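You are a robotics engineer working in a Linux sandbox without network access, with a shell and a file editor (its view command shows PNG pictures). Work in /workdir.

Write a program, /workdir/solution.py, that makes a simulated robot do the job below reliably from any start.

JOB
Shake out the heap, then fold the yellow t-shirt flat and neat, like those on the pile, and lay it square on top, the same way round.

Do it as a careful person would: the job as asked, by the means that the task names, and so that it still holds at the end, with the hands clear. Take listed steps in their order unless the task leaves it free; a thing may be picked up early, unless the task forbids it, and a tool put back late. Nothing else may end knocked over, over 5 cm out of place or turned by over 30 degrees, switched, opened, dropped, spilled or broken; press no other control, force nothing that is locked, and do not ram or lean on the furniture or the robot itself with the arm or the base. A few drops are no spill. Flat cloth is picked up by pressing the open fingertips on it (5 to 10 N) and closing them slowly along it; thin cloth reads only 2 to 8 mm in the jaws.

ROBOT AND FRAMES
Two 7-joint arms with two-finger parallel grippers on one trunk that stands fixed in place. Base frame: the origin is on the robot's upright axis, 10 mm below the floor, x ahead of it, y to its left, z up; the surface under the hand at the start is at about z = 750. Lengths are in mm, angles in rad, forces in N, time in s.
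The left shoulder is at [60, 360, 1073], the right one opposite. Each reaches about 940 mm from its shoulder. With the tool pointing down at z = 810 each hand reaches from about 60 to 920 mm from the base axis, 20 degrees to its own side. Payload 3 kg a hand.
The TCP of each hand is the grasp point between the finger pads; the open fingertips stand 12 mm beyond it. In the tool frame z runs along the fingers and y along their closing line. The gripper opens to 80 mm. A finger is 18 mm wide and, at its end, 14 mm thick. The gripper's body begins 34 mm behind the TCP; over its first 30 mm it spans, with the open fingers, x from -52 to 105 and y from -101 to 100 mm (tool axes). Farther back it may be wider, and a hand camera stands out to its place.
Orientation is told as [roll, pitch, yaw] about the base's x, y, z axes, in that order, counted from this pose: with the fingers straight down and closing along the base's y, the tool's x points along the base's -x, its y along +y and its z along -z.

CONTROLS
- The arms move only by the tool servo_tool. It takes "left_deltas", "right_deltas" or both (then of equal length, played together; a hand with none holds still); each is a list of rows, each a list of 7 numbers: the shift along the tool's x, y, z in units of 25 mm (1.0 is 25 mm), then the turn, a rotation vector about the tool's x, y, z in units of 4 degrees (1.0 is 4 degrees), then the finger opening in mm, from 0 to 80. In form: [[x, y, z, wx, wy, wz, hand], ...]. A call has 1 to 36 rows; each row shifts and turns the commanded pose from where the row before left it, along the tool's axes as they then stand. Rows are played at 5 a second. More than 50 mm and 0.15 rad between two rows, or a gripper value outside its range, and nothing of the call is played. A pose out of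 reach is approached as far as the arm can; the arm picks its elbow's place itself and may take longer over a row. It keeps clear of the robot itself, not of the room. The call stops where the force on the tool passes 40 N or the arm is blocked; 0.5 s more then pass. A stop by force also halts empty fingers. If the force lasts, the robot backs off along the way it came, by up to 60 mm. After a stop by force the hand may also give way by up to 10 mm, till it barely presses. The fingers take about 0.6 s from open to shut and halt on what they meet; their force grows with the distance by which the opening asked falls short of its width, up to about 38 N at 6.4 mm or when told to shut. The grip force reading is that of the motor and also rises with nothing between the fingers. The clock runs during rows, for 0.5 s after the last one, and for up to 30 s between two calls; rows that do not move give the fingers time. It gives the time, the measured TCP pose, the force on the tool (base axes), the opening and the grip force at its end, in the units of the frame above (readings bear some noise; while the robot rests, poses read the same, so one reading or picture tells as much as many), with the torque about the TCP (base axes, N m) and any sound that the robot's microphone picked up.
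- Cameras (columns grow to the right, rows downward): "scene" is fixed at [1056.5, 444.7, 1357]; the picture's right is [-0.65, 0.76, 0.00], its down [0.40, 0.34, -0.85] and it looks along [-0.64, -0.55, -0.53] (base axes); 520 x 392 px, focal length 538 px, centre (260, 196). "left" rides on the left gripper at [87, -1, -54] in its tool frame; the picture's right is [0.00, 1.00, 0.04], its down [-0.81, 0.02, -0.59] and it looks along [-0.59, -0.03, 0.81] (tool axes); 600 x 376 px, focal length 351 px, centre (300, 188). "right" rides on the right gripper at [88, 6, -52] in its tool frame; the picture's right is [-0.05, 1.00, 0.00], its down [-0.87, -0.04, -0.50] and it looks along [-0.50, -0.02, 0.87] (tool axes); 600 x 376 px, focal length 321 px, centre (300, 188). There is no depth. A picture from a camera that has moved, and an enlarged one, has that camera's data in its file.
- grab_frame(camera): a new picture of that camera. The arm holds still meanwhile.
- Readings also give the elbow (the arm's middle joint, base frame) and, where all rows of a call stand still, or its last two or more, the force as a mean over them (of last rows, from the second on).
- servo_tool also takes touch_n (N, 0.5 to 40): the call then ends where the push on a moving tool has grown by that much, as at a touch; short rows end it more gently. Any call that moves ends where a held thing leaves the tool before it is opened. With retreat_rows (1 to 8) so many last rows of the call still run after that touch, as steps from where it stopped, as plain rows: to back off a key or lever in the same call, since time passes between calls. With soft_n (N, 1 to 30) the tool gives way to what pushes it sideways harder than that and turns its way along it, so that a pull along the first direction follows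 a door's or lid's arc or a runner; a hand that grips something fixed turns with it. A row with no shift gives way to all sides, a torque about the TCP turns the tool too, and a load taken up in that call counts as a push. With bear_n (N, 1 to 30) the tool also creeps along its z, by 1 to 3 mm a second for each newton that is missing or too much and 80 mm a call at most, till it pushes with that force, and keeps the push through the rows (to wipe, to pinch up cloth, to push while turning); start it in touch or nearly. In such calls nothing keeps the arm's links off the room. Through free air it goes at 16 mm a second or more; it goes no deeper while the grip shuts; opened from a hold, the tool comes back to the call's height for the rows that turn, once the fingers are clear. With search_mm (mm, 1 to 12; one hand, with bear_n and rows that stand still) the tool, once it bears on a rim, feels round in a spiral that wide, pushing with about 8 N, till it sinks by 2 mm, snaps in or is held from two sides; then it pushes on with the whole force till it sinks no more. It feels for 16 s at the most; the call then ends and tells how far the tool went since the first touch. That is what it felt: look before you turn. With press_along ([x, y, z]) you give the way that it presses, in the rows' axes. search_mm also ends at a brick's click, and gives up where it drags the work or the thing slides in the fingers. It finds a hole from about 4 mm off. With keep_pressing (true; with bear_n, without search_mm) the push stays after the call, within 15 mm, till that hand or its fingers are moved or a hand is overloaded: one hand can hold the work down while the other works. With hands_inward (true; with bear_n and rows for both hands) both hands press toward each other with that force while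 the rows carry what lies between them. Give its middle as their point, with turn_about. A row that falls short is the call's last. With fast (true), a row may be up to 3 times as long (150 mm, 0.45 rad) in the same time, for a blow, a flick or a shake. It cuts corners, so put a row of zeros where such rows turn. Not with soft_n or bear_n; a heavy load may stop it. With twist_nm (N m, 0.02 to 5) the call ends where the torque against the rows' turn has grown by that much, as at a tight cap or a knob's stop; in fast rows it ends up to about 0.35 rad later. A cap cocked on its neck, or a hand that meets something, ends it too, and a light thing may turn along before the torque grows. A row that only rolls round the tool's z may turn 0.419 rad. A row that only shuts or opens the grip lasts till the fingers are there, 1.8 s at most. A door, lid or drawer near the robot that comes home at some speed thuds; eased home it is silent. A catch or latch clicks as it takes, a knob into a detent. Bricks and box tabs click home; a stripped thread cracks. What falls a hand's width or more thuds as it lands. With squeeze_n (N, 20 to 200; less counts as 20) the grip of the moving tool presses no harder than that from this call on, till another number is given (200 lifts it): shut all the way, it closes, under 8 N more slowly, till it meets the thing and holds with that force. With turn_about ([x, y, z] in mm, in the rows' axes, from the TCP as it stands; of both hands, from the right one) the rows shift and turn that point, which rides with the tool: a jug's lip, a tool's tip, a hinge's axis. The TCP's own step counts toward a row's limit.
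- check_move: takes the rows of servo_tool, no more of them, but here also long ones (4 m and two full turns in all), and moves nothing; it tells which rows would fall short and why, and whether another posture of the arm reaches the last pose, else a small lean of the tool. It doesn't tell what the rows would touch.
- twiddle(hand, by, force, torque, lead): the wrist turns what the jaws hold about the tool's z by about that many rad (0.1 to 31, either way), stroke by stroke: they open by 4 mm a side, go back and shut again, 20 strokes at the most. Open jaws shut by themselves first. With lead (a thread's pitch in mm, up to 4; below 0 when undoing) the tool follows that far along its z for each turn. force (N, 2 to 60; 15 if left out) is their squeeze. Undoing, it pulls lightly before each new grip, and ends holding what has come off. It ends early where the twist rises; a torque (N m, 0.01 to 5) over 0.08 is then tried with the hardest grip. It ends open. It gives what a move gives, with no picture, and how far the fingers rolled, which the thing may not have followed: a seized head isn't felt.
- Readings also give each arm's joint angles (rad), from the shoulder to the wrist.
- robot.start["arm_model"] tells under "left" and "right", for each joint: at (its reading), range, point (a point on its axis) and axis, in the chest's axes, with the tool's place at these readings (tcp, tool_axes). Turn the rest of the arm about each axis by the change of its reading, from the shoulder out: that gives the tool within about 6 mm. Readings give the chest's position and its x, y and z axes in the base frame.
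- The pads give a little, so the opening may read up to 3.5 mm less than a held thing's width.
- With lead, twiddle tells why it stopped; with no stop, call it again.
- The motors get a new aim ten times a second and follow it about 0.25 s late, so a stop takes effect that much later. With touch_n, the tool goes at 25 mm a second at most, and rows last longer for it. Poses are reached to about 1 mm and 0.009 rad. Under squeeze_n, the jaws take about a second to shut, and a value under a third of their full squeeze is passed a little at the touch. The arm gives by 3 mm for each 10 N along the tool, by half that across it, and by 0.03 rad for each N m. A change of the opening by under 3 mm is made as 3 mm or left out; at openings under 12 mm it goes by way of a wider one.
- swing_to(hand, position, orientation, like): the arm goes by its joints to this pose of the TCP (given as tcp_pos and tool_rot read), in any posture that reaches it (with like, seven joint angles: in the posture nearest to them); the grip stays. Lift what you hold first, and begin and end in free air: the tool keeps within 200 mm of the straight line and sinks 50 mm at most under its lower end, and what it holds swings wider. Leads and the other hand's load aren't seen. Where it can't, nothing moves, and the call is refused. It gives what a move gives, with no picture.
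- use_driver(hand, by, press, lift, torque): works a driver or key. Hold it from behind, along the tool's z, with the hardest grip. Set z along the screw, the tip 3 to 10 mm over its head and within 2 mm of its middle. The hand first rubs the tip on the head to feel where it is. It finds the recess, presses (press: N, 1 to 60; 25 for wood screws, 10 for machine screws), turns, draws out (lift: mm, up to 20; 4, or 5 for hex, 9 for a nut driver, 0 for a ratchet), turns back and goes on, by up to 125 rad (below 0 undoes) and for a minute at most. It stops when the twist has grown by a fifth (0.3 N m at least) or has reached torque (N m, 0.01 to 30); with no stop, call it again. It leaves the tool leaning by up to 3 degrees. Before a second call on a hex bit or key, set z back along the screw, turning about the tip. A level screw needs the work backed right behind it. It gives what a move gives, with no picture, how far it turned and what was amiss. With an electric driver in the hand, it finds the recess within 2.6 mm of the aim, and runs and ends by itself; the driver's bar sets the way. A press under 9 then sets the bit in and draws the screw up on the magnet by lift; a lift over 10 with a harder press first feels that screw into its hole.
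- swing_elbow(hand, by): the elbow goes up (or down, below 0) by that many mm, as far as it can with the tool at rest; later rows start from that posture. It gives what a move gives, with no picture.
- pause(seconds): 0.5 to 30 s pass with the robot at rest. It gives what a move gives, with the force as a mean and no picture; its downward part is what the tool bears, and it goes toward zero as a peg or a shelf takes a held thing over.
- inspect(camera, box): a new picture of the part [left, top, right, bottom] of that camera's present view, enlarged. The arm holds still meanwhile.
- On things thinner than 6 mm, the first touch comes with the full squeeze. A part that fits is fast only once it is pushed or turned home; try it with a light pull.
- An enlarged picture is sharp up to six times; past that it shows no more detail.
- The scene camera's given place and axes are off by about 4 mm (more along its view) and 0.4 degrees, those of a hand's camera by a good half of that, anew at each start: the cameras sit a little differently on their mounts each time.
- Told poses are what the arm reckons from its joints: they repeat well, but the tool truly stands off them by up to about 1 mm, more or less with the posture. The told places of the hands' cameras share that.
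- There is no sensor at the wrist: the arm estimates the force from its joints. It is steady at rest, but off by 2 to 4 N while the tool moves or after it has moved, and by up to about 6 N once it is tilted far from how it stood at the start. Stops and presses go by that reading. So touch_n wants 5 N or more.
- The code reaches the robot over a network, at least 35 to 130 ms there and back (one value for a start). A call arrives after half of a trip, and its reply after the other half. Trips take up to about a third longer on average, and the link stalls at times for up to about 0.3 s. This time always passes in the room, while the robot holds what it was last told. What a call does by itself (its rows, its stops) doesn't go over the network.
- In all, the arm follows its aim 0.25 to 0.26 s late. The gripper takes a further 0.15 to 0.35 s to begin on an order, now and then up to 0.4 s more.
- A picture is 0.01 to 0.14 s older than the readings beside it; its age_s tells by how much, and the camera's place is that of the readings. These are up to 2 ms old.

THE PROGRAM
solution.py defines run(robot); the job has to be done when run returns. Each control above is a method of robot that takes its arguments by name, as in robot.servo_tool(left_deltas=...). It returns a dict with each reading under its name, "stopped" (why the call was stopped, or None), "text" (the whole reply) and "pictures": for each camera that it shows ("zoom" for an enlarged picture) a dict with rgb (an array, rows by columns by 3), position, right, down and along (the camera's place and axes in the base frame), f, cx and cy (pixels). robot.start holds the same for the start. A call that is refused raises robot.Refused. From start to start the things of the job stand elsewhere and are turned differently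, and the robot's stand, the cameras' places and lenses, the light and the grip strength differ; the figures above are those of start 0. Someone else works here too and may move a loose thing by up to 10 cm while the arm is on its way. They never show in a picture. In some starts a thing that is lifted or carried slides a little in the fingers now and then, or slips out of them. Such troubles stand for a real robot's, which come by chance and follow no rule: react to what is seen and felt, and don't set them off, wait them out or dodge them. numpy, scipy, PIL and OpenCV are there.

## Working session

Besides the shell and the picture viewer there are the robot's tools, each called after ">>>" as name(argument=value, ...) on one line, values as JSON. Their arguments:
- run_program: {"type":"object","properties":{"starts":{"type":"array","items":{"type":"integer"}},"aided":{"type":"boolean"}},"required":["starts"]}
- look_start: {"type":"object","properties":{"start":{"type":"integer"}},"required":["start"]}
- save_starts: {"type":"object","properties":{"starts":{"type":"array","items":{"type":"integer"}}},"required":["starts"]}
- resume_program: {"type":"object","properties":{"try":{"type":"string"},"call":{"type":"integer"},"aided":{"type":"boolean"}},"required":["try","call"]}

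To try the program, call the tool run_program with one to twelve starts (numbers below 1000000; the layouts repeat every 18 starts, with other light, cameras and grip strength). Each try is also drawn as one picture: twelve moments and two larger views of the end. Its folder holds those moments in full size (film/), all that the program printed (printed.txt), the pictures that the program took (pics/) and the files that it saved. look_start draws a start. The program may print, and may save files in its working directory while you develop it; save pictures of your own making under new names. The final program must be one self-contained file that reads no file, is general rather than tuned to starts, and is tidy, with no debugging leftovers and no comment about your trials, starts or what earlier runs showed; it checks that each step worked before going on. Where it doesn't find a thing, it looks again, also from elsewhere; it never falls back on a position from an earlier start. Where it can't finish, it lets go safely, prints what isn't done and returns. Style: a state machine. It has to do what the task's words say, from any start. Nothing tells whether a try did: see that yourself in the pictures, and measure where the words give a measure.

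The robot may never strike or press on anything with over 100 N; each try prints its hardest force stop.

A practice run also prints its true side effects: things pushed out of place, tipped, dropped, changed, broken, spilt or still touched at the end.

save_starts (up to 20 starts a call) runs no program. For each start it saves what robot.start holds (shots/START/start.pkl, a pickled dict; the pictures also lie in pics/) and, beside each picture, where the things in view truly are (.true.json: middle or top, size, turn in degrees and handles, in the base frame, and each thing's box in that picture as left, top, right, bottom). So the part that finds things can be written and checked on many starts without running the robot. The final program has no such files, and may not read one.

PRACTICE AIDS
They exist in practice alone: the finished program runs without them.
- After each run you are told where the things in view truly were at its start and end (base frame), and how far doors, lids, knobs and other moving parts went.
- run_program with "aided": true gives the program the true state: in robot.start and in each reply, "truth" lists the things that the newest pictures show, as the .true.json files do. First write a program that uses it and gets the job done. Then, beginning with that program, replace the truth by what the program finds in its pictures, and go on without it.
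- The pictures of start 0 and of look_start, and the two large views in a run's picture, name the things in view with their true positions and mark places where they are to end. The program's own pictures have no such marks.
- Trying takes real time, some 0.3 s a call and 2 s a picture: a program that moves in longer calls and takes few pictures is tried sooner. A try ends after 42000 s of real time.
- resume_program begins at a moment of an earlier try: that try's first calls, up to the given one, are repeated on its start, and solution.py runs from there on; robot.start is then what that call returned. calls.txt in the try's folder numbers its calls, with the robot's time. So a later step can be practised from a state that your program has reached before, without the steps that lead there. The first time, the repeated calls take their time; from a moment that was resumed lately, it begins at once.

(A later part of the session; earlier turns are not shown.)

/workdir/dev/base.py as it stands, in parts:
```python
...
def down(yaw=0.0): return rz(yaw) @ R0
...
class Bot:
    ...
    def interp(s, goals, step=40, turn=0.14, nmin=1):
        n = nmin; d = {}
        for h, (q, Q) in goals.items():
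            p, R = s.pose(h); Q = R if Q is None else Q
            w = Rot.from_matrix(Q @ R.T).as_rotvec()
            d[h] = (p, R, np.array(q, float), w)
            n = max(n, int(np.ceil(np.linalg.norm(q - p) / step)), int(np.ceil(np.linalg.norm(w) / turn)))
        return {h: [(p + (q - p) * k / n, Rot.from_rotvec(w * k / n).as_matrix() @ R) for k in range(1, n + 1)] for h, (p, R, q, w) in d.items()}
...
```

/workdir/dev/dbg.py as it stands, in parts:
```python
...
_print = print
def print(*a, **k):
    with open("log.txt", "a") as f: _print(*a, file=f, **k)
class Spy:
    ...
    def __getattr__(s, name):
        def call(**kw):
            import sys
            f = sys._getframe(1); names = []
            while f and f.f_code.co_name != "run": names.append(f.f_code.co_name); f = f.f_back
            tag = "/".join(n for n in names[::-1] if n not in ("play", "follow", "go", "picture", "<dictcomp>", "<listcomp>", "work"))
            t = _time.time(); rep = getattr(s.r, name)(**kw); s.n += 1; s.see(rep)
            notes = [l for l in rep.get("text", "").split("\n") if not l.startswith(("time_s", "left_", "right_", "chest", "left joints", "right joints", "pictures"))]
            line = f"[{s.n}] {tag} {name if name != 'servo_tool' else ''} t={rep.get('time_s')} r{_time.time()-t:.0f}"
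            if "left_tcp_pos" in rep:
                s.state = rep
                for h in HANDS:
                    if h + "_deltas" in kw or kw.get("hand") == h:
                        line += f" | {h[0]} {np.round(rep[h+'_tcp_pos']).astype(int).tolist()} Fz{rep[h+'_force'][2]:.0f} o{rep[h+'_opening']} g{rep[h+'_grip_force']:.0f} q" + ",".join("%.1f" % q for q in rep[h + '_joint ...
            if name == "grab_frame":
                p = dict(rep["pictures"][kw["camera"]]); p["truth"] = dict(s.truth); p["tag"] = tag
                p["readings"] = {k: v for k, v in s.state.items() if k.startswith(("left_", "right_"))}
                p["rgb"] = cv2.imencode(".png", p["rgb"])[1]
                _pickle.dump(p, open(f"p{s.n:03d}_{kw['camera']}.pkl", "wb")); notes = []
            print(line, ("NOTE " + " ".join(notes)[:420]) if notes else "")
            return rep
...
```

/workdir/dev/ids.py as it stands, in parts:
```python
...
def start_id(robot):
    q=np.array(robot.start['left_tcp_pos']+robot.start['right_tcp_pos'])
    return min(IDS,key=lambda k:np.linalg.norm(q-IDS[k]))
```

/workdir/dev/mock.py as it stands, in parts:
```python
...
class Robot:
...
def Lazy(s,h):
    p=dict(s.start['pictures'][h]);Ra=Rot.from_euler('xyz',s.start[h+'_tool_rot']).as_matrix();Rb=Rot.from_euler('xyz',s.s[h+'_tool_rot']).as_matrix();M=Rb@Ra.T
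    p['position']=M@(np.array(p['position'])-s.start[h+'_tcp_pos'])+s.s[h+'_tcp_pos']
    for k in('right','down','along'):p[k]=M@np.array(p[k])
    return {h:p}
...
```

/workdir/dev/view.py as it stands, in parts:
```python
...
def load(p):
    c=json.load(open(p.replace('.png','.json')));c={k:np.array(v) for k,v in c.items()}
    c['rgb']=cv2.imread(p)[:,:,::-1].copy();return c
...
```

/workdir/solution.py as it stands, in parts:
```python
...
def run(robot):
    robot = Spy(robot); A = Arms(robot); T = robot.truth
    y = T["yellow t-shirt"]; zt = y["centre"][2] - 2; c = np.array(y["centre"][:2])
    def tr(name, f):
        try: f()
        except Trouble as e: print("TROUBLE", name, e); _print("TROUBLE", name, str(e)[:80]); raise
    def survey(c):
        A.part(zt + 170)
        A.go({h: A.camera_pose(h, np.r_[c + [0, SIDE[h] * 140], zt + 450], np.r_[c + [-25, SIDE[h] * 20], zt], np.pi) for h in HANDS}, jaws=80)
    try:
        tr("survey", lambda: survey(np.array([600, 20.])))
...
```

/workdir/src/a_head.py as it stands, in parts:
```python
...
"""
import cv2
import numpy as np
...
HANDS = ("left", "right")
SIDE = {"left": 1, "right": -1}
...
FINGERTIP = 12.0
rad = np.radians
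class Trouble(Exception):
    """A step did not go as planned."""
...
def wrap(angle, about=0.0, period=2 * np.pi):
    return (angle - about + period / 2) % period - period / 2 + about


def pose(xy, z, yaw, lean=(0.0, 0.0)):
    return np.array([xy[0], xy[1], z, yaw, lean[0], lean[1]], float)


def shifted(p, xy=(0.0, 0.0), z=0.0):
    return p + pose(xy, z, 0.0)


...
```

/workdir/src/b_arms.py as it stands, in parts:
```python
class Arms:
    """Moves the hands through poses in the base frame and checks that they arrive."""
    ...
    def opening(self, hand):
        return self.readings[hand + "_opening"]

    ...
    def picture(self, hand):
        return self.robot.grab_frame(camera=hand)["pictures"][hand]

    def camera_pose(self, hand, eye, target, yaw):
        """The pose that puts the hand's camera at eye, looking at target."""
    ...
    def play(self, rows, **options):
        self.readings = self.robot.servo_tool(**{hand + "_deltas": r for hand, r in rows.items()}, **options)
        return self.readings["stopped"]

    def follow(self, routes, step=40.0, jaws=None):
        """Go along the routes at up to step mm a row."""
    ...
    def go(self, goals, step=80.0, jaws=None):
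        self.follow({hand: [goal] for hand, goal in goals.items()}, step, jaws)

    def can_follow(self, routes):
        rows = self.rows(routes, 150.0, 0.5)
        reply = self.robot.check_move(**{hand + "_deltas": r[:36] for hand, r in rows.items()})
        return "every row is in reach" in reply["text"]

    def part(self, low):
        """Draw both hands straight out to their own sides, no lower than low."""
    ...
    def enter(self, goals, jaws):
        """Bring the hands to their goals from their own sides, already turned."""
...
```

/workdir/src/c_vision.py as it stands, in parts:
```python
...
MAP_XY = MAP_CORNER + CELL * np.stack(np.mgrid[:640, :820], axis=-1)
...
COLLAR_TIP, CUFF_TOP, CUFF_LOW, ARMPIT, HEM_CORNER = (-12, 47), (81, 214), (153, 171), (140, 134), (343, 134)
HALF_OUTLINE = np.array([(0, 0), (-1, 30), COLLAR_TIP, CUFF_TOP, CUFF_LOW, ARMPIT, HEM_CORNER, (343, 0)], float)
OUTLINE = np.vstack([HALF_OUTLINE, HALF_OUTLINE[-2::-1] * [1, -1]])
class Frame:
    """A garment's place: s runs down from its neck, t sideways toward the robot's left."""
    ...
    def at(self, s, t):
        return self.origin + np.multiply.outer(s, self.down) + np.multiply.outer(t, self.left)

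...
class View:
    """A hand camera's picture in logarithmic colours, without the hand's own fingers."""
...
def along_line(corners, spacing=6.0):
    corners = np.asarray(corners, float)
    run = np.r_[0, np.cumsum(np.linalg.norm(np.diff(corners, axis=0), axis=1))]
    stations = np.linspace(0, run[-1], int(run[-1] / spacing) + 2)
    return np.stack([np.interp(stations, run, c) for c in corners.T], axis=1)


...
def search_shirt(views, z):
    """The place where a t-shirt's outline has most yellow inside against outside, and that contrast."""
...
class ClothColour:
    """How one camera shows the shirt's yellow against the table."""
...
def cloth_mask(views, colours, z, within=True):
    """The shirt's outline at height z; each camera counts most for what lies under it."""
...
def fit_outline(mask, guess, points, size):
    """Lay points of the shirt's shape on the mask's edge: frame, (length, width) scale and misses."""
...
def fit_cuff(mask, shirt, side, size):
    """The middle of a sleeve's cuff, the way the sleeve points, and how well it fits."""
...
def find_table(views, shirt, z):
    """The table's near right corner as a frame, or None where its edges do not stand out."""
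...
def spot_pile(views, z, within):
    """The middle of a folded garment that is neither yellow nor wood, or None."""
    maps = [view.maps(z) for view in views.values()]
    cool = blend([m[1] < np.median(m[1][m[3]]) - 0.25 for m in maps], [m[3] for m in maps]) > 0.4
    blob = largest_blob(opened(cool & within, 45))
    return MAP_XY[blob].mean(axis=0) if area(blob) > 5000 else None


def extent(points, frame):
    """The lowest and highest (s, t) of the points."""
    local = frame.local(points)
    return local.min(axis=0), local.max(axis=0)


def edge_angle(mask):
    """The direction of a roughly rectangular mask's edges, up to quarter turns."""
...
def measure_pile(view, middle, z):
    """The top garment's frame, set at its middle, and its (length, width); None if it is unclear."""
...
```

```bash
cd /workdir && cat >> src/b_arms.py <<'E'

    def unwind(self):
        """Give an arm whose joints have wound up its plain posture again."""
        for hand in HANDS:
            if np.abs(self.readings[hand + "_joint angles"])[[0, 2, 4]].max() > 1.1:
                with suppress(self.robot.Refused):
                    self.readings = self.robot.swing_to(
                        hand=hand, position=[520, SIDE[hand] * 330, 1050],
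                        orientation=[0, 0, -SIDE[hand] * np.pi / 2], like=self.HOME_JOINTS)

    def press(self, hands, openings, force):
        rows = {hand: [[0.0] * 6 + [float(opening)] for opening in openings] for hand in hands}
        self.jaws.update({hand: float(openings[-1]) for hand in hands})
        stopped = self.play(rows, bear_n=force, squeeze_n=60)
        if stopped:
            raise Trouble(stopped)

    def feel_down(self, hand, depth):
        """The height of the fingertips once they rest on what lies below them."""
        if not self.play(self.rows({hand: [shifted(self.pose(hand), z=-depth)]}, 4.0, 1.0), touch_n=6):
            raise Trouble("the fingers felt no table")
        self.press([hand], [self.jaws[hand]] * 3, 7)
        return self.pose(hand)[2] - FINGERTIP

    def pinch(self, grips, width, force=7):
        """Press the open fingertips on the cloth and close them along it."""
        self.go(grips, 20.0, width)
        self.press(grips, [width] * 3 + [0] * 2, force)
        self.check_hold(grips)

    def check_hold(self, hands):
        for hand in hands:
            if not self.holds(hand):
                raise Trouble(f"the {hand} hand does not hold the cloth")

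    def carry(self, routes, step=40.0):
        self.follow(routes, step)
        self.check_hold(routes)

    def stroke_off(self, ways, width, length):
        """Let go, and stroke the pinched edge flat along each hand's way."""
        stroke = ((0, 0), (length / 2, 2), (length, 5), (length + 12, 20), (length + 15, 62))
        self.follow({hand: [shifted(self.pose(hand), way * far, rise) for far, rise in stroke]
                     for hand, way in ways.items()}, 45.0, width)
E
sed -i 's/^import cv2$/from contextlib import suppress\n\nimport cv2/' src/a_head.py
cat >> src/c_vision.py <<'E'


def fit_rectangle(mask, angle):
    """A folded garment's frame, set at its middle, its (length, width), and how far anything sticks out."""
    points = MAP_XY[mask]
    if len(points) < 2000:
        raise Trouble("the shirt is not where it should be")
    frame = Frame(points.mean(axis=0), wrap(edge_angle(mask), angle, np.pi / 2))
    local = frame.local(points)
    edges = np.zeros((2, 2))
    for axis in (0, 1):
        lanes = ((local[:, 1 - axis] - local[:, 1 - axis].min()) // 4).astype(int)
        for end, extreme in enumerate((ndimage.minimum, ndimage.maximum)):
            edges[end, axis] = np.median(extreme(local[:, axis], lanes, np.unique(lanes)))
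    overhang = np.maximum(edges[0] - local, local - edges[1]).max()
    return Frame(frame.at(*edges.mean(axis=0)), frame.angle), edges[1] - edges[0], overhang


def reach_of(mask, frame, axis, lane, width=12):
    """Where the cloth begins and ends along one of the frame's axes, within a lane across it."""
    local = frame.local(MAP_XY[mask])
    inside = local[np.abs(local[:, 1 - axis] - lane) < width / 2, axis]
    if not len(inside):
        raise Trouble("the shirt is not where it should be")
    return np.array([inside.min(), inside.max()])
E
cat > src/d_job.py <<'E'


ROBOT_SHOULDER = {hand: np.array([60.0, SIDE[hand] * 360.0]) for hand in HANDS}
CLOTH = 2.5
K = dict(T=125, bite=30, cuff_bite=22, hem_bite=20, slack_far=12, slack_near=0, over=16, half_bite=24,
         carry_bite=36, lean=35, end_far=28, end_near=26, half_end=38, drag=15)


class Job:
    """The states of the job; each checks its own work and returns the state that comes next."""

    def __init__(self, robot):
        self.arms = Arms(robot)
        self.table = 745.0
        self.size = np.ones(2)
        self.shirt = self.mask = self.colours = self.place = self.pile = self.pile_size = None
        self.packet = self.packet_size = None

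    def view(self, hand):
        return View(self.arms.picture(hand), self.arms.pose(hand), self.arms.opening(hand))

    def survey(self, middle, height=450):
        """Look down on this spot with both hands."""
        self.arms.part(self.table + 170)
        self.arms.unwind()
        self.arms.go({hand: self.arms.camera_pose(hand, np.r_[middle + [0, 140 * side], self.table + height],
                                                  np.r_[middle + [-25, 20 * side], self.table], np.pi)
                      for hand, side in SIDE.items()}, jaws=80)
        return {hand: self.view(hand) for hand in HANDS}

    def close_up(self, middle, height=340):
        self.arms.go({"left": self.arms.camera_pose("left", np.r_[middle, self.table + height],
                                                    np.r_[middle - [15, 0], self.table], np.pi)}, jaws=80)
        return self.view("left")

    def see_shirt(self, expected, outline):
        """Find the shirt near where it is expected; tells how far its edge strays from this outline."""
        views = self.survey(expected.at(165, 0))
        self.mask = cloth_mask(views, self.colours, self.table + 4)
        self.shirt, _, misses = fit_outline(self.mask, expected, along_line(outline), self.size)
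        return np.percentile(misses, 90)

    def see_pile(self, middle):
        z = self.table + 36
        for height in (340, 430, 380, 470):
            view = self.close_up(middle, height)
            spot = spot_pile({"left": view}, z, np.linalg.norm(MAP_XY - middle, axis=-1) < 260)
            if spot is not None:
                middle = spot
                found = measure_pile(view, middle, z)
                if found and np.linalg.norm(found[0].origin - view.picture["position"][:2]) < 50:
                    self.pile, self.pile_size = found
                    return
        raise Trouble("the pile cannot be made out")

    def choose_place(self, corner):
        """Where to spread the shirt, collar away from the robot: on the table, clear of the pile, in reach."""
        outline = along_line(OUTLINE * self.size, 25.0)

        def cost(p):
            place = Frame(p[:2], np.pi + p[2] / 300)
            points = place.at(*outline.T)
            lacks = [*2 * ([15, 10] - corner.local(points).min(axis=0)),
                     2 * (self.pile_size / 2 + 55 - np.abs(self.pile.local(points))).min(axis=1).max(),
                     425 - points[:, 0].min()]
            lacks += [np.linalg.norm(place.at(s, side * t) - ROBOT_SHOULDER[hand]) - 760
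                      for hand, side in SIDE.items() for s, t in ((10, 135), (110, -50))]
            return np.sum(np.maximum(lacks, 0) ** 2) + 0.01 * (p[1] ** 2 + p[2] ** 2) + 0.1 * p[0]

        p = optimize.minimize(cost, [780.0, 0.0, 0.0], method="Powell").x
        return Frame(p[:2], np.pi + p[2] / 300)

    def find(self):
        for middle in ([600, 20], [500, -100], [500, 140], [720, 0]):
            shirt, contrast = search_shirt(self.survey(np.array(middle, float)), self.table)
            if contrast > 0.06:
                break
        else:
            raise Trouble("no yellow t-shirt is in sight")
        self.arms.part(0)
        self.arms.go({"left": pose(shirt.at(230, 60), self.table + 50, -np.pi / 2)}, jaws=40)
        self.table = self.arms.feel_down("left", 70) - CLOTH
        self.arms.go({"left": shifted(self.arms.pose("left"), z=70)})
        views = self.survey(shirt.at(140, 0))
        shirt, _ = search_shirt(views, self.table)
        self.colours = {hand: ClothColour(view, shirt, self.table) for hand, view in views.items()}
        self.mask = cloth_mask(views, self.colours, self.table + CLOTH)
        self.shirt, self.size, misses = fit_outline(self.mask, shirt, along_line(OUTLINE), (1, 1))
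        if np.percentile(misses, 80) > 10:
            raise Trouble("the shirt's outline cannot be made out")
        corner = find_table(views, self.shirt, self.table)
        if corner is None:
            square = Frame((0, 0), self.shirt.yaw)
            corner = Frame(square.at(*extent(MAP_XY[self.mask], square)[0] - 10), square.angle)
        middle = spot_pile(views, self.table + 36, (corner.local(MAP_XY) > -5).all(axis=-1))
        self.see_pile(self.shirt.at(150, 380) if middle is None else middle)
        self.place = self.choose_place(corner)
        return self.shake

    def shake(self):
        """Lift the shirt by its shoulders, shake it out and spread it face down."""
        shirt, place, width = self.shirt, self.place, K["bite"] + 10
        t = K["T"] * self.size[1]
        s = np.interp(K["T"], *np.transpose([COLLAR_TIP, CUFF_TOP])[::-1]) * self.size[0] + K["bite"] - 2

        def route(frame, *stations):
            return {hand: [pose(frame.at(s + along, side * (t + 2)), self.table + z, frame.yaw - side * np.pi / 2)
                           for along, z in stations] for hand, side in SIDE.items()}

        self.take({hand: pose(shirt.at(s - width / 2, side * t), 0, shirt.yaw - side * np.pi / 2)
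                   for hand, side in SIDE.items()}, width)
        hang = HEM_CORNER[0] * self.size[0] - s
        self.arms.carry(route(shirt, (70, hang + 105)), 45.0)
        self.arms.carry(route(shirt, *[(70, hang + z) for z in (165, 95, 165, 95, 95)]), 100.0)
        self.arms.carry(route(place, (hang + 66, hang + 66), (hang + 54, hang + 44), (hang + 41, hang + 21),
                              (60, 60), (30, 41), (0, 22)))
        self.arms.stroke_off({hand: -place.down for hand in HANDS}, 36, 30)
        if self.see_shirt(place, OUTLINE) > 25:
            raise Trouble("the shirt does not lie spread out")
        return self.fold_left

    def take(self, grips, width):
        """Pinch the cloth with both hands; the grips' heights count from flat cloth."""
        grips = {hand: shifted(grip, z=self.table + CLOTH + FINGERTIP) for hand, grip in grips.items()}
        self.arms.enter({hand: shifted(grip, z=55) for hand, grip in grips.items()}, width)
        self.arms.pinch(grips, width)

    def fold_side(self, side):
        """Turn a sleeve and the side below it over onto the back."""
        shirt, width = self.shirt, max(K["cuff_bite"], K["hem_bite"]) + 12
        far, near = HANDS[::side]
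        crease = self.pile_size[1] / 2 - 3
        cuff, out, _ = fit_cuff(self.mask, shirt, side, self.size)
        hem = reach_of(self.mask, shirt, 0, side * 110)[1] - 20
        edge = (side * reach_of(self.mask, shirt, 1, hem)).max()
        holds = {far: (cuff - out * K["cuff_bite"], np.arcsin(out[0]), 0, K["slack_far"], K["end_far"]),
                 near: (np.array([hem, edge - K["hem_bite"]]), 0, rad(22), K["slack_near"], K["end_near"])}
        grips, routes, ways = {}, {}, {}
        for hand, (pad, droop, lean, slack, end) in holds.items():
            s, t = pad + width / 2 * np.array([np.sin(droop), np.cos(droop)])
            radius = (t - (2 * crease - pad[1] + slack + K["drag"])) / 2
            yaw = shirt.yaw - SIDE[hand] * np.pi
            grips[hand] = pose(shirt.at(s, side * t), 6 * lean, yaw + side * droop, shirt.down * lean)
            routes[hand] = [pose(shirt.at(s, side * (t - radius + radius * np.cos(a))),
                                 self.table + 16 + 6 * lean + 0.8 * radius * np.sin(a) + (end - 16) * a / np.pi,
                                 yaw + side * droop * (1 - 2 * a / np.pi), shirt.down * lean)
                            for a in np.linspace(0, np.pi, 12)[1:]]
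            ways[hand] = shirt.down * np.sin(droop) - side * shirt.left * np.cos(droop)
        self.take(grips, width)
        self.arms.carry(routes)
        self.arms.stroke_off(ways, 36, 30)

    def fold_left(self):
        self.fold_side(1)
        outline = np.vstack([HALF_OUTLINE[2:0:-1], HALF_OUTLINE * [1, -1], [(HEM_CORNER[0], 55)]])
        stray = self.see_shirt(self.shirt, outline)
        if stray > 25 or self.shirt.local(MAP_XY[self.mask])[:, 1].max() > self.pile_size[1] / 2 + 25:
            raise Trouble("the left side is not folded in")
        return self.fold_right

    def fold_right(self):
        self.fold_side(-1)
        self.mask = cloth_mask(self.survey(self.shirt.at(165, 0)), self.colours, self.table + 8)
        strip, size, overhang = fit_rectangle(self.mask, self.shirt.angle)
        self.shirt = Frame(strip.at(reach_of(self.mask, strip, 0, 0)[0], 0), strip.angle)
        if abs(size[1] - self.pile_size[1]) > 25 or overhang > 25:
            raise Trouble("the right side is not folded in")
        return self.fold_half

    def fold_half(self):
        """Turn the collar end over onto the hem, so that the chest lies on top."""
        shirt, bite = self.shirt, K["half_bite"]
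        width = bite + 14
        hem = np.median([reach_of(self.mask, shirt, 0, t)[1] for t in (-50, 0, 50)])
        radius = (hem + K["over"]) / 2 - bite
        s = bite - width / 2
        middle = reach_of(self.mask, shirt, 1, 35).mean()
        grips, routes = {}, {}
        for hand, side in SIDE.items():
            yaw = shirt.yaw - side * np.pi / 2
            grips[hand] = pose(shirt.at(s, middle + side * 57), 4, yaw, side * shirt.left * rad(21) - shirt.down * rad(3))
            routes[hand] = [pose(shirt.at(s + radius - radius * np.cos(a), middle * (1 - a / np.pi) + side * 57),
                                 self.table + 20 + 0.8 * radius * np.sin(a) + (K["half_end"] - 20) * a / np.pi,
                                 yaw, side * shirt.left * rad(21 - 3 * a / np.pi))
                            for a in np.linspace(0, np.pi, 15)[1:]]
        self.take(grips, width)
        self.arms.carry(routes)
        self.arms.stroke_off({hand: shirt.down for hand in HANDS}, 36, 30)
        self.see_packet(Frame(shirt.at(0.75 * hem, 0), shirt.angle + np.pi))
        return self.stack

    def see_packet(self, expected):
        self.mask = cloth_mask(self.survey(expected.origin), self.colours, self.table + 16)
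        self.packet, self.packet_size, overhang = fit_rectangle(self.mask, expected.angle)
        if np.abs(self.packet_size - self.pile_size).max() > 35 or overhang > 35:
            raise Trouble("the shirt is not folded like those on the pile")

    def stack(self):
        """Carry the packet by its collar end and lay it on the pile, fold first."""
        arms, packet, bite = self.arms, self.packet, K["carry_bite"]
        width = bite + 19
        arms.go({"right": pose((480, -380), self.table + 280, np.pi / 2)})
        self.see_pile(self.pile.origin)
        collar = reach_of(self.mask, packet, 0, 0)[0]
        hang = self.packet_size[0] / 2 - collar - bite
        yaw = packet.yaw - np.pi / 2
        grip = pose(packet.at(collar + bite - width / 2, 0), self.table + 20.5, yaw, -packet.down * rad(8))
        arms.go({"left": shifted(grip, z=70)}, jaws=width)
        arms.pinch({"left": grip}, width, 9)
        arms.carry({"left": [shifted(grip, packet.down * 25, 60),
                             pose(grip[:2] + packet.down * 90, self.table + hang + 100, yaw)]}, 30.0)
        pile, top = self.pile, self.table + 44
        yaw = wrap(pile.angle - np.pi / 2, -np.pi / 2)
        for lean in (K["lean"], 25, 15, 0):
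            lean = -pile.down * rad(lean)
            route = [pose(pile.at(self.pile_size[0] / 2 - 10, 0), top + hang + 50, yaw, lean)]
            route += [pose(pile.at(self.pile_size[0] / 2 - hang * np.sin(a) - 6, 0), top + 22 + (hang - 12) * np.cos(a), yaw, lean)
                      for a in np.linspace(0.25, np.pi / 2, 8)]
            if arms.can_follow({"left": route + [shifted(route[-1], -pile.down * 55, 30)]}):
                break
        arms.carry({"left": route[:1]}, 35.0)
        self.view("left")
        arms.carry({"left": route[1:]}, 35.0)
        arms.stroke_off({"left": -pile.down}, 45, 40)
        return self.check

    def check(self):
        self.arms.go({"left": shifted(self.arms.pose("left"), z=60)})
        view = self.close_up(self.pile.origin)
        self.mask = cloth_mask({"left": view}, self.colours, self.table + 58)
        self.packet, self.packet_size, overhang = fit_rectangle(self.mask, self.pile.angle)
        return None


def run(robot):
    job = Job(robot)
    state = job.find
    while state:
        try:
            state = state()
        except Trouble as trouble:
            print(f"Not done: {trouble}")
            return
E
cat > dev/tail.py <<'E'

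def _r(v): return np.round(np.asarray(v, float)).astype(int).tolist()
def _report(job, name):
    y = SPY.truth.get("yellow t-shirt"); F = job.shirt
    if name in ("fold_half",) and job.packet is not None: F = job.packet
    if name in ("check", "stack"): F = job.pile
    if F is None: return
    s = f"## {name} t={SPY.state['time_s']} table {job.table:.1f} F {_r(F.origin)} {np.degrees(F.angle):.1f}"
    if name == "find" and job.place is not None: s += f" size {job.size.round(3)} pile {_r(job.pile.origin)} {np.degrees(job.pile.angle):.1f} {_r(job.pile_size)} place {_r(job.place.origin)} {np.degrees(job.place.angle):.1f}"
    if name == "shake": s += f" offplace {_r(job.place.local(F.origin))} {np.degrees(F.angle-job.place.angle):.1f}"
    try:
        if name in ("fold_left", "fold_right"): s += " edges " + str([_r(reach_of(job.mask, F, 1, k)) for k in (25, 100, 170, 240, 315)])
        if name in ("fold_half", "check"):
            R, sz, ov = fit_rectangle(job.mask, F.angle); s += f" rect {_r(F.local(R.origin))} {np.degrees(R.angle-F.angle):.1f} size {_r(sz)} over {ov:.0f}"
    except Exception as e: s += " ?" + repr(e)
    if y:
        L = lambda p: _r([*F.local(np.array(p[:2])), p[2] - job.table])
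        s += f" | neck {L(y['neck'])} own {[L(p) for p in y['own_corners']]} corners {[L(p) for p in y['corners']]} top {y['top_z']-job.table:.0f} open {y.get('lies_open')}"
    print(s)
def _wrap(name):
    f = getattr(Job, name)
    def g(self, *a):
        try: return f(self, *a)
        except Trouble as e: print("!! TROUBLE", name, e); _print("TROUBLE", name, str(e)[:100]); raise
        finally: _report(self, name)
    g.__name__ = name; g.__doc__ = f.__doc__; setattr(Job, name, g)
for _n in ("find", "shake", "fold_left", "fold_right", "fold_half", "stack", "check"): _wrap(_n)
_run = run
def run(robot):
    sid = start_id(robot)
    if "VARIANTS" in globals() and sid in VARIANTS: K.update(VARIANTS[sid]); print("## variant", VARIANTS[sid])
    t = _time.time(); _run(Spy(robot)); _print("wall", round(_time.time() - t))
E
tail -c 300 dev/ids.py; sed -i 's/"<listcomp>", "work")/"<listcomp>", "work", "g")/' dev/dbg.py
cat > dev/build.sh <<'E'
#!/bin/bash
cd /workdir
if [ "$1" = final ]; then cat src/*.py > solution.py; else cat src/*.py dev/ids.py dev/dbg.py dev/var.py dev/tail.py > solution.py; fi
python3 -c "import ast;ast.parse(open('solution.py').read());exec(open('solution.py').read())" && wc -l solution.py
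E
chmod +x dev/build.sh; echo "VARIANTS={}" > dev/var.py; dev/build.sh
```

```text
: [612.3, 243.3, 983.5, 610.4, -277.8, 1085.0], 1: [634.1, 224.7, 1060.1, 488.0, -238.8, 1071.6], 191: [554.7, 201.5, 977.3, 505.0, -276.0, 980.3]}
def start_id(robot):
    q=np.array(robot.start['left_tcp_pos']+robot.start['right_tcp_pos'])
    return min(IDS,key=lambda k:np.linalg.norm(q-IDS[k]))
815 solution.py
```

```bash
cd /workdir && cat > dev/mock2.py <<'E'
import sys,os,glob,pickle,cv2,numpy as np
sys.path.insert(0,'dev')
import mock
G={};exec(compile(open('solution.py').read(),'solution.py','exec'),G)
n=int(sys.argv[1]);r=mock.Robot(n)
P=[pickle.load(open(f,'rb')) for f in sorted(glob.glob(f'runs/009_start{n}/p*.pkl'))]
for p in P: p['rgb']=cv2.imdecode(p['rgb'],1)
zt=P[2]['truth']['linen board']['foot_top_z'][0]
def grab(camera):
    c=mock.Lazy(r,camera)[camera];p=min(P,key=lambda p:np.linalg.norm(p['position']-c['position']));z=zt+(36 if p is P[2] else 2)
    v,u=np.mgrid[:376,:600];d=c['along']+((u+.5-c['cx'])/c['f'])[...,None]*c['right']+((v+.5-c['cy'])/c['f'])[...,None]*c['down']
    Q=c['position']+d*((z-c['position'][2])/d[...,2:])-p['position'];k=Q@p['along']
    c['rgb']=cv2.remap(p['rgb'],(p['cx']-.5+p['f']*(Q@p['right'])/k).astype('f'),(p['cy']-.5+p['f']*(Q@p['down'])/k).astype('f'),1)
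    return {'pictures':{camera:c},'stopped':None}
r.grab_frame=grab
sv=r.servo_tool
def servo(**k):
    rep=sv(**k);rep['stopped']=None;rep['text']=''
    if 'touch_n' in k: rep['left_tcp_pos'][2]=zt+14.5;rep['stopped']='touch'
    return rep
r.servo_tool=servo
cm=G['cloth_mask']
def fake(views,colours,z,*a,**k):
    f=sys._getframe(1);names=[];job=None
    while f: names.append(f.f_code.co_name);job=job or f.f_locals.get('self');f=f.f_back
    O=G['OUTLINE'].copy();box=np.array([(-84,-77),(84,-77),(84,77),(-84,77.)])
    if 'fold_left' in names: O[:,1]=np.minimum(O[:,1],76)
    elif 'fold_right' in names: O[:,1]=np.clip(O[:,1],-76,76)
    elif 'fold_half' in names or 'stack' in names: O=box+[265,0]
    elif 'check' in names: return G['filled'](job.pile.at(*box.T))
    elif 'shake' not in names: return cm(views,colours,z,*a,**k)
    return G['filled'](job.place.at(*O.T))
G['cloth_mask']=fake
os.makedirs('/tmp/mk',exist_ok=True);os.chdir('/tmp/mk');os.system('rm -f *')
G['run'](r)
os.system("grep -E '^(##|!!)' log.txt | cut -d'|' -f1")
E
python3 dev/mock2.py 0; python3 dev/mock2.py 1 | head -3;python3 dev/mock2.py 15 | head -3; python3 dev/mock2.py 3 | head -3
```

```text
## find t=16.2 table 750.0 F [443, 44] 345.1 size [1.006 1.011] pile [626, 383] 283.3 [169, 158] place [770, 0] 180.0 
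## shake t=33.7 table 750.0 F [770, 0] 180.0 offplace [0, 0] 0.0 
## fold_left t=45.4 table 750.0 F [770, 1] 179.9 edges [[-124, 59], [-208, 75], [-135, 75], [-135, 75], [-135, 75]] 
## fold_right t=57.1 table 750.0 F [770, 0] 180.0 edges [[-60, 60], [-77, 76], [-77, 76], [-76, 77], [-76, 77]] 
## fold_half t=69.4 table 750.0 F [506, 0] 360.0 rect [0, 0] 0.0 size [168, 153] over 0 
## stack t=86.1 table 750.0 F [626, 383] 283.4 
## check t=87.9 table 750.0 F [626, 383] 283.4 rect [0, -1] 0.1 size [169, 155] over 0 
wall 2
## find t=16.4 table 734.0 F [522, 70] 345.0 size [0.932 1.011] pile [748, 482] -25.4 [171, 159] place [800, 9] 177.4 
## shake t=33.7 table 734.0 F [800, 10] 177.5 offplace [-1, 0] 0.0 
## fold_left t=45.4 table 734.0 F [800, 10] 177.5 edges [[-122, 60], [-206, 76], [-134, 76], [-135, 76], [-135, 76]] 
## find t=16.2 table 739.0 F [368, 32] 351.6 size [1.009 1.014] pile [629, 332] -2.7 [172, 159] place [774, -17] 181.3 
## shake t=33.1 table 739.0 F [774, -17] 181.3 offplace [-1, 0] -0.0 
## fold_left t=44.6 table 739.0 F [774, -17] 181.3 edges [[-122, 60], [-206, 76], [-135, 76], [-135, 76], [-135, 75]] 
## find t=16.0 table 732.0 F [399, -20] 16.7 size [1.006 1.007] pile [504, 401] 29.8 [169, 157] place [771, 10] 179.2 
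## shake t=33.5 table 732.0 F [772, 10] 179.1 offplace [0, 0] -0.1 
## fold_left t=45.2 table 732.0 F [772, 10] 179.0 edges [[-123, 60], [-206, 75], [-135, 75], [-135, 76], [-134, 76]] Exception ignored on flushing sys.stdout:
BrokenPipeError: [Errno 32] Broken pipe
Exception ignored on flushing sys.stdout:
BrokenPipeError: [Errno 32] Broken pipe
Exception ignored on flushing sys.stdout:
BrokenPipeError: [Errno 32] Broken pipe
```

>>> run_program(starts=[0,1,2,3,4,5,6,7,8,15,101,119], aided=true)

```text
start 0: the program ran to its end; ended at 59 s after 32 calls; force stops 1, the hardest at 48 N; side effects: none; picture: runs/010_start0/film.png
truly, at the start (base frame, mm): yellow t-shirt middle [601.0, 2.0, 752.0], its own corners (two of the hem, then the upper outer ends) [[742.0, -176.0, 752.0], [812.0, 84.0, 754.0], [571.0, 226.0, 753.0], [462.0, -177.0, 753.0]], the middle of its top edge [446.0, 44.0, 752.0], 100% lying open; folded blue t-shirt middle [628.0, 384.0, 787.0]; folded green t-shirt middle [621.0, 388.0, 767.0]; linen board middle [622.0, 388.0, 754.0], turned 13.0 degrees
truly, at the end (base frame, mm): yellow t-shirt middle [605.0, -15.0, 756.0], its own corners (two of the hem, then the upper outer ends) [[425.0, -121.0, 752.0], [443.0, 36.0, 765.0], [685.0, 0.0, 772.0], [686.0, -199.0, 760.0]], the middle of its top edge [762.0, 5.0, 754.0], 78% lying open; folded blue t-shirt middle [628.0, 384.0, 787.0]; folded green t-shirt middle [621.0, 388.0, 767.0]; linen board middle [622.0, 388.0, 754.0], turned 13.0 degrees
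TROUBLE fold_left stopped in row 2 (left hand): the force on the tool passed its limit at 48 N (the readings are from 
wall 290

start 1: the program ran to its end; ended at 77 s after 40 calls; force stops 0; side effects: none; picture: runs/010_start1/film.png
truly, at the start (base frame, mm): yellow t-shirt middle [677.0, 28.0, 736.0], its own corners (two of the hem, then the upper outer ends) [[817.0, -150.0, 736.0], [888.0, 110.0, 738.0], [647.0, 253.0, 737.0], [537.0, -151.0, 737.0]], the middle of its top edge [522.0, 70.0, 735.0], 100% lying open; folded blue t-shirt middle [748.0, 481.0, 770.0]; folded green t-shirt middle [740.0, 477.0, 751.0]; linen board middle [741.0, 478.0, 738.0], turned 64.0 degrees
truly, at the end (base frame, mm): yellow t-shirt middle [639.0, -2.0, 742.0], its own corners (two of the hem, then the upper outer ends) [[466.0, -50.0, 748.0], [475.0, 49.0, 752.0], [715.0, -26.0, 743.0], [689.0, -46.0, 769.0]], the middle of its top edge [794.0, -12.0, 735.0], 58% lying open
TROUBLE fold_right the left hand fell short by 13 mm
wall 361

start 2: the program ran to its end; ended at 123 s after 68 calls; force stops 0; side effects: none; picture: runs/010_start2/film.png
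truly, at the start (base frame, mm): yellow t-shirt middle [678.0, 6.0, 750.0], its own corners (two of the hem, then the upper outer ends) [[892.0, -68.0, 750.0], [811.0, 189.0, 752.0], [531.0, 179.0, 751.0], [657.0, -219.0, 751.0]], the middle of its top edge [524.0, -42.0, 749.0], 100% lying open; folded blue t-shirt middle [619.0, 399.0, 784.0]; folded green t-shirt middle [619.0, 390.0, 765.0]; linen board middle [619.0, 391.0, 752.0], turned 132.0 degrees
truly, at the end (base frame, mm): yellow t-shirt middle [658.0, 374.0, 803.0], its own corners (two of the hem, then the upper outer ends) [[710.0, 258.0, 765.0], [642.0, 268.0, 779.0], [568.0, 460.0, 797.0], [608.0, 357.0, 796.0]], the middle of its top edge [578.0, 393.0, 796.0], 33% lying open; folded blue t-shirt middle [619.0, 399.0, 784.0]; folded green t-shirt middle [619.0, 390.0, 765.0]; linen board middle [619.0, 391.0, 752.0], turned 132.0 degrees
wall 628

start 3: the program ran to its end; ended at 79 s after 40 calls; force stops 0; side effects: none; picture: runs/010_start3/film.png
truly, at the start (base frame, mm): yellow t-shirt middle [556.0, 27.0, 734.0], its own corners (two of the hem, then the upper outer ends) [[769.0, -51.0, 734.0], [692.0, 207.0, 736.0], [413.0, 203.0, 735.0], [531.0, -198.0, 735.0]], the middle of its top edge [402.0, -19.0, 733.0], 100% lying open; linen board middle [503.0, 395.0, 736.0], turned 119.0 degrees
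truly, at the end (base frame, mm): yellow t-shirt middle [593.0, 5.0, 739.0], its own corners (two of the hem, then the upper outer ends) [[421.0, -64.0, 743.0], [432.0, 49.0, 747.0], [682.0, 7.0, 741.0], [634.0, -65.0, 762.0]], the middle of its top edge [747.0, 8.0, 733.0], 62% lying open; folded green t-shirt middle [504.0, 394.0, 749.0]; linen board middle [503.0, 395.0, 736.0], turned 119.0 degrees; folded blue t-shirt middle [505.0, 402.0, 768.0]
TROUBLE fold_right the left hand fell short by 15 mm
wall 375

start 4: the program ran to its end; ended at 73 s after 40 calls; force stops 0; side effects: none; picture: runs/010_start4/film.png
truly, at the start (base frame, mm): yellow t-shirt middle [632.0, 6.0, 739.0], its own corners (two of the hem, then the upper outer ends) [[850.0, -57.0, 739.0], [756.0, 196.0, 741.0], [477.0, 172.0, 740.0], [622.0, -220.0, 740.0]], the middle of its top edge [481.0, -49.0, 738.0], 100% lying open; folded blue t-shirt middle [488.0, 354.0, 773.0]; folded green t-shirt middle [485.0, 346.0, 754.0]; linen board middle [485.0, 347.0, 741.0], turned 108.0 degrees
truly, at the end (base frame, mm): yellow t-shirt middle [610.0, -5.0, 744.0], its own corners (two of the hem, then the upper outer ends) [[441.0, -53.0, 750.0], [442.0, 30.0, 763.0], [686.0, 55.0, 756.0], [684.0, -15.0, 757.0]], the middle of its top edge [765.0, -5.0, 739.0], 58% lying open; folded green t-shirt middle [485.0, 346.0, 754.0]; linen board middle [485.0, 347.0, 741.0], turned 108.0 degrees; folded blue t-shirt middle [488.0, 354.0, 773.0]
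TROUBLE fold_right the right hand fell short by 42 mm
wall 357

start 5: the program ran to its end; ended at 69 s after 32 calls; force stops 1, the hardest at 44 N; side effects: none; picture: runs/010_start5/film.png
truly, at the start (base frame, mm): yellow t-shirt middle [619.0, 15.0, 749.0], its own corners (two of the hem, then the upper outer ends) [[783.0, -142.0, 749.0], [817.0, 125.0, 751.0], [559.0, 234.0, 750.0], [506.0, -181.0, 750.0]], the middle of its top edge [460.0, 36.0, 749.0], 100% lying open; folded blue t-shirt middle [664.0, 372.0, 784.0]; folded green t-shirt middle [656.0, 371.0, 764.0]; linen board middle [656.0, 372.0, 751.0], turned 48.0 degrees
truly, at the end (base frame, mm): yellow t-shirt middle [626.0, -35.0, 753.0], its own corners (two of the hem, then the upper outer ends) [[448.0, -133.0, 752.0], [461.0, 27.0, 765.0], [668.0, 20.0, 784.0], [691.0, -191.0, 748.0]], the middle of its top edge [782.0, -18.0, 749.0], 77% lying open; folded green t-shirt middle [656.0, 371.0, 764.0]; folded blue t-shirt middle [664.0, 372.0, 784.0]; linen board middle [656.0, 372.0, 751.0], turned 48.0 degrees
TROUBLE fold_left stopped in row 5 (right hand): the force on the tool passed its limit at 44 N (the readings are from
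wall 328

start 6: the program ran to its end; ended at 119 s after 68 calls; force stops 0; side effects: none; picture: runs/010_start6/film.png
truly, at the start (base frame, mm): yellow t-shirt middle [688.0, 3.0, 752.0], its own corners (two of the hem, then the upper outer ends) [[861.0, -142.0, 752.0], [877.0, 126.0, 755.0], [612.0, 217.0, 753.0], [588.0, -201.0, 753.0]], the middle of its top edge [527.0, 12.0, 752.0], 100% lying open; folded blue t-shirt middle [646.0, 403.0, 787.0]; folded green t-shirt middle [638.0, 400.0, 767.0]; linen board middle [639.0, 401.0, 754.0], turned 58.0 degrees
truly, at the end (base frame, mm): yellow t-shirt middle [674.0, 335.0, 795.0], its own corners (two of the hem, then the upper outer ends) [[694.0, 215.0, 763.0], [607.0, 234.0, 763.0], [672.0, 435.0, 797.0], [616.0, 272.0, 783.0]], the middle of its top edge [597.0, 413.0, 801.0], 36% lying open; folded blue t-shirt middle [645.0, 404.0, 786.0]; folded green t-shirt middle [638.0, 401.0, 767.0]; linen board middle [639.0, 401.0, 754.0], turned 58.0 degrees
wall 542

start 7: the program ran to its end; ended at 135 s after 68 calls; force stops 0; side effects: none; picture: runs/010_start7/film.png
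truly, at the start (base frame, mm): yellow t-shirt middle [651.0, 13.0, 746.0], its own corners (two of the hem, then the upper outer ends) [[833.0, -122.0, 745.0], [833.0, 147.0, 748.0], [563.0, 222.0, 746.0], [563.0, -196.0, 746.0]], the middle of its top edge [490.0, 13.0, 745.0], 100% lying open; folded blue t-shirt middle [673.0, 436.0, 780.0]; folded green t-shirt middle [665.0, 436.0, 761.0]; linen board middle [666.0, 436.0, 747.0], turned 44.0 degrees
truly, at the end (base frame, mm): yellow t-shirt middle [678.0, 339.0, 788.0], its own corners (two of the hem, then the upper outer ends) [[676.0, 204.0, 756.0], [602.0, 242.0, 758.0], [652.0, 382.0, 790.0], [653.0, 318.0, 765.0]], the middle of its top edge [633.0, 468.0, 796.0], 35% lying open; folded blue t-shirt middle [672.0, 438.0, 779.0]; folded green t-shirt middle [665.0, 436.0, 760.0]; linen board middle [666.0, 436.0, 747.0], turned 44.0 degrees
wall 665

start 8: the program ran to its end; ended at 60 s after 32 calls; force stops 1, the hardest at 50 N; side effects: none; picture: runs/010_start8/film.png
truly, at the start (base frame, mm): yellow t-shirt middle [662.0, 51.0, 750.0], its own corners (two of the hem, then the upper outer ends) [[864.0, -52.0, 749.0], [820.0, 213.0, 752.0], [543.0, 241.0, 755.0], [611.0, -170.0, 751.0]], the middle of its top edge [504.0, 24.0, 749.0], 100% lying open; folded blue t-shirt middle [582.0, 400.0, 784.0]; folded green t-shirt middle [583.0, 391.0, 765.0]; linen board middle [582.0, 392.0, 751.0], turned 134.0 degrees
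truly, at the end (base frame, mm): yellow t-shirt middle [628.0, 11.0, 754.0], its own corners (two of the hem, then the upper outer ends) [[456.0, -104.0, 749.0], [467.0, 60.0, 764.0], [675.0, 57.0, 780.0], [703.0, -155.0, 748.0]], the middle of its top edge [714.0, 39.0, 762.0], 70% lying open; folded green t-shirt middle [583.0, 391.0, 765.0]; linen board middle [582.0, 392.0, 751.0], turned 134.0 degrees; folded blue t-shirt middle [582.0, 400.0, 784.0]
TROUBLE fold_left stopped in row 2 (right hand): the force on the tool passed its limit at 50 N (the readings are from
wall 307

start 15: the program ran to its end; ended at 105 s after 53 calls; force stops 0; side effects: none; picture: runs/010_start15/film.png
truly, at the start (base frame, mm): yellow t-shirt middle [531.0, 8.0, 741.0], its own corners (two of the hem, then the upper outer ends) [[691.0, -152.0, 741.0], [731.0, 114.0, 743.0], [475.0, 227.0, 742.0], [414.0, -186.0, 742.0]], the middle of its top edge [372.0, 31.0, 740.0], 100% lying open; folded blue t-shirt middle [630.0, 333.0, 775.0]; folded green t-shirt middle [624.0, 326.0, 756.0]; linen board middle [625.0, 327.0, 743.0], turned 87.0 degrees
truly, at the end (base frame, mm): yellow t-shirt middle [516.0, -16.0, 753.0], its own corners (two of the hem, then the upper outer ends) [[445.0, -49.0, 748.0], [453.0, 27.0, 747.0], [491.0, -36.0, 760.0], [522.0, -11.0, 743.0]], the middle of its top edge [430.0, -36.0, 747.0], 30% lying open; folded blue t-shirt middle [630.0, 333.0, 775.0]; folded green t-shirt middle [624.0, 326.0, 756.0]
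TROUBLE fold_half the shirt is not folded like those on the pile
wall 481

start 101: the program ran to its end; ended at 113 s after 59 calls; force stops 0; side effects: child tee is still touched; picture: runs/010_start101/film.png
truly, at the start (base frame, mm): yellow t-shirt middle [512.0, -13.0, 745.0], its own corners (two of the hem, then the upper outer ends) [[683.0, -161.0, 745.0], [704.0, 107.0, 748.0], [441.0, 202.0, 746.0], [408.0, -214.0, 746.0]], the middle of its top edge [352.0, 0.0, 745.0], 100% lying open; folded blue t-shirt middle [501.0, 416.0, 780.0]; folded green t-shirt middle [494.0, 411.0, 761.0]; linen board middle [495.0, 412.0, 747.0], turned 80.0 degrees
truly, at the end (base frame, mm): yellow t-shirt middle [501.0, -8.0, 756.0], its own corners (two of the hem, then the upper outer ends) [[446.0, -56.0, 751.0], [451.0, 52.0, 752.0], [537.0, 54.0, 757.0], [501.0, -77.0, 752.0]], the middle of its top edge [407.0, -1.0, 744.0], 33% lying open; thread stand base middle [452.0, -52.0, 597.0], turned 131.0 degrees; folded green t-shirt middle [494.0, 411.0, 761.0]; linen board middle [495.0, 412.0, 747.0], turned 80.0 degrees; folded blue t-shirt middle [501.0, 416.0, 780.0]
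TROUBLE stack the left hand does not hold the cloth
wall 556

start 119: the program ran to its end; ended at 21 s after 21 calls; force stops 0; side effects: none; picture: runs/010_start119/film.png
truly, at the start (base frame, mm): yellow t-shirt middle [512.0, -13.0, 745.0], its own corners (two of the hem, then the upper outer ends) [[683.0, -162.0, 745.0], [704.0, 107.0, 748.0], [441.0, 202.0, 746.0], [408.0, -215.0, 746.0]], the middle of its top edge [352.0, 0.0, 745.0], 100% lying open; folded blue t-shirt middle [501.0, 416.0, 780.0]; folded green t-shirt middle [494.0, 411.0, 761.0]; linen board middle [495.0, 412.0, 747.0], turned 80.0 degrees
truly, at the end (base frame, mm): yellow t-shirt middle [512.0, -13.0, 745.0], its own corners (two of the hem, then the upper outer ends) [[683.0, -162.0, 745.0], [704.0, 106.0, 748.0], [442.0, 202.0, 746.0], [408.0, -214.0, 747.0]], the middle of its top edge [352.0, 0.0, 745.0], 100% lying open; folded blue t-shirt middle [501.0, 416.0, 780.0]; folded green t-shirt middle [494.0, 411.0, 761.0]; linen board middle [495.0, 412.0, 747.0], turned 80.0 degrees
TROUBLE find the pile cannot be made out
wall 37
```

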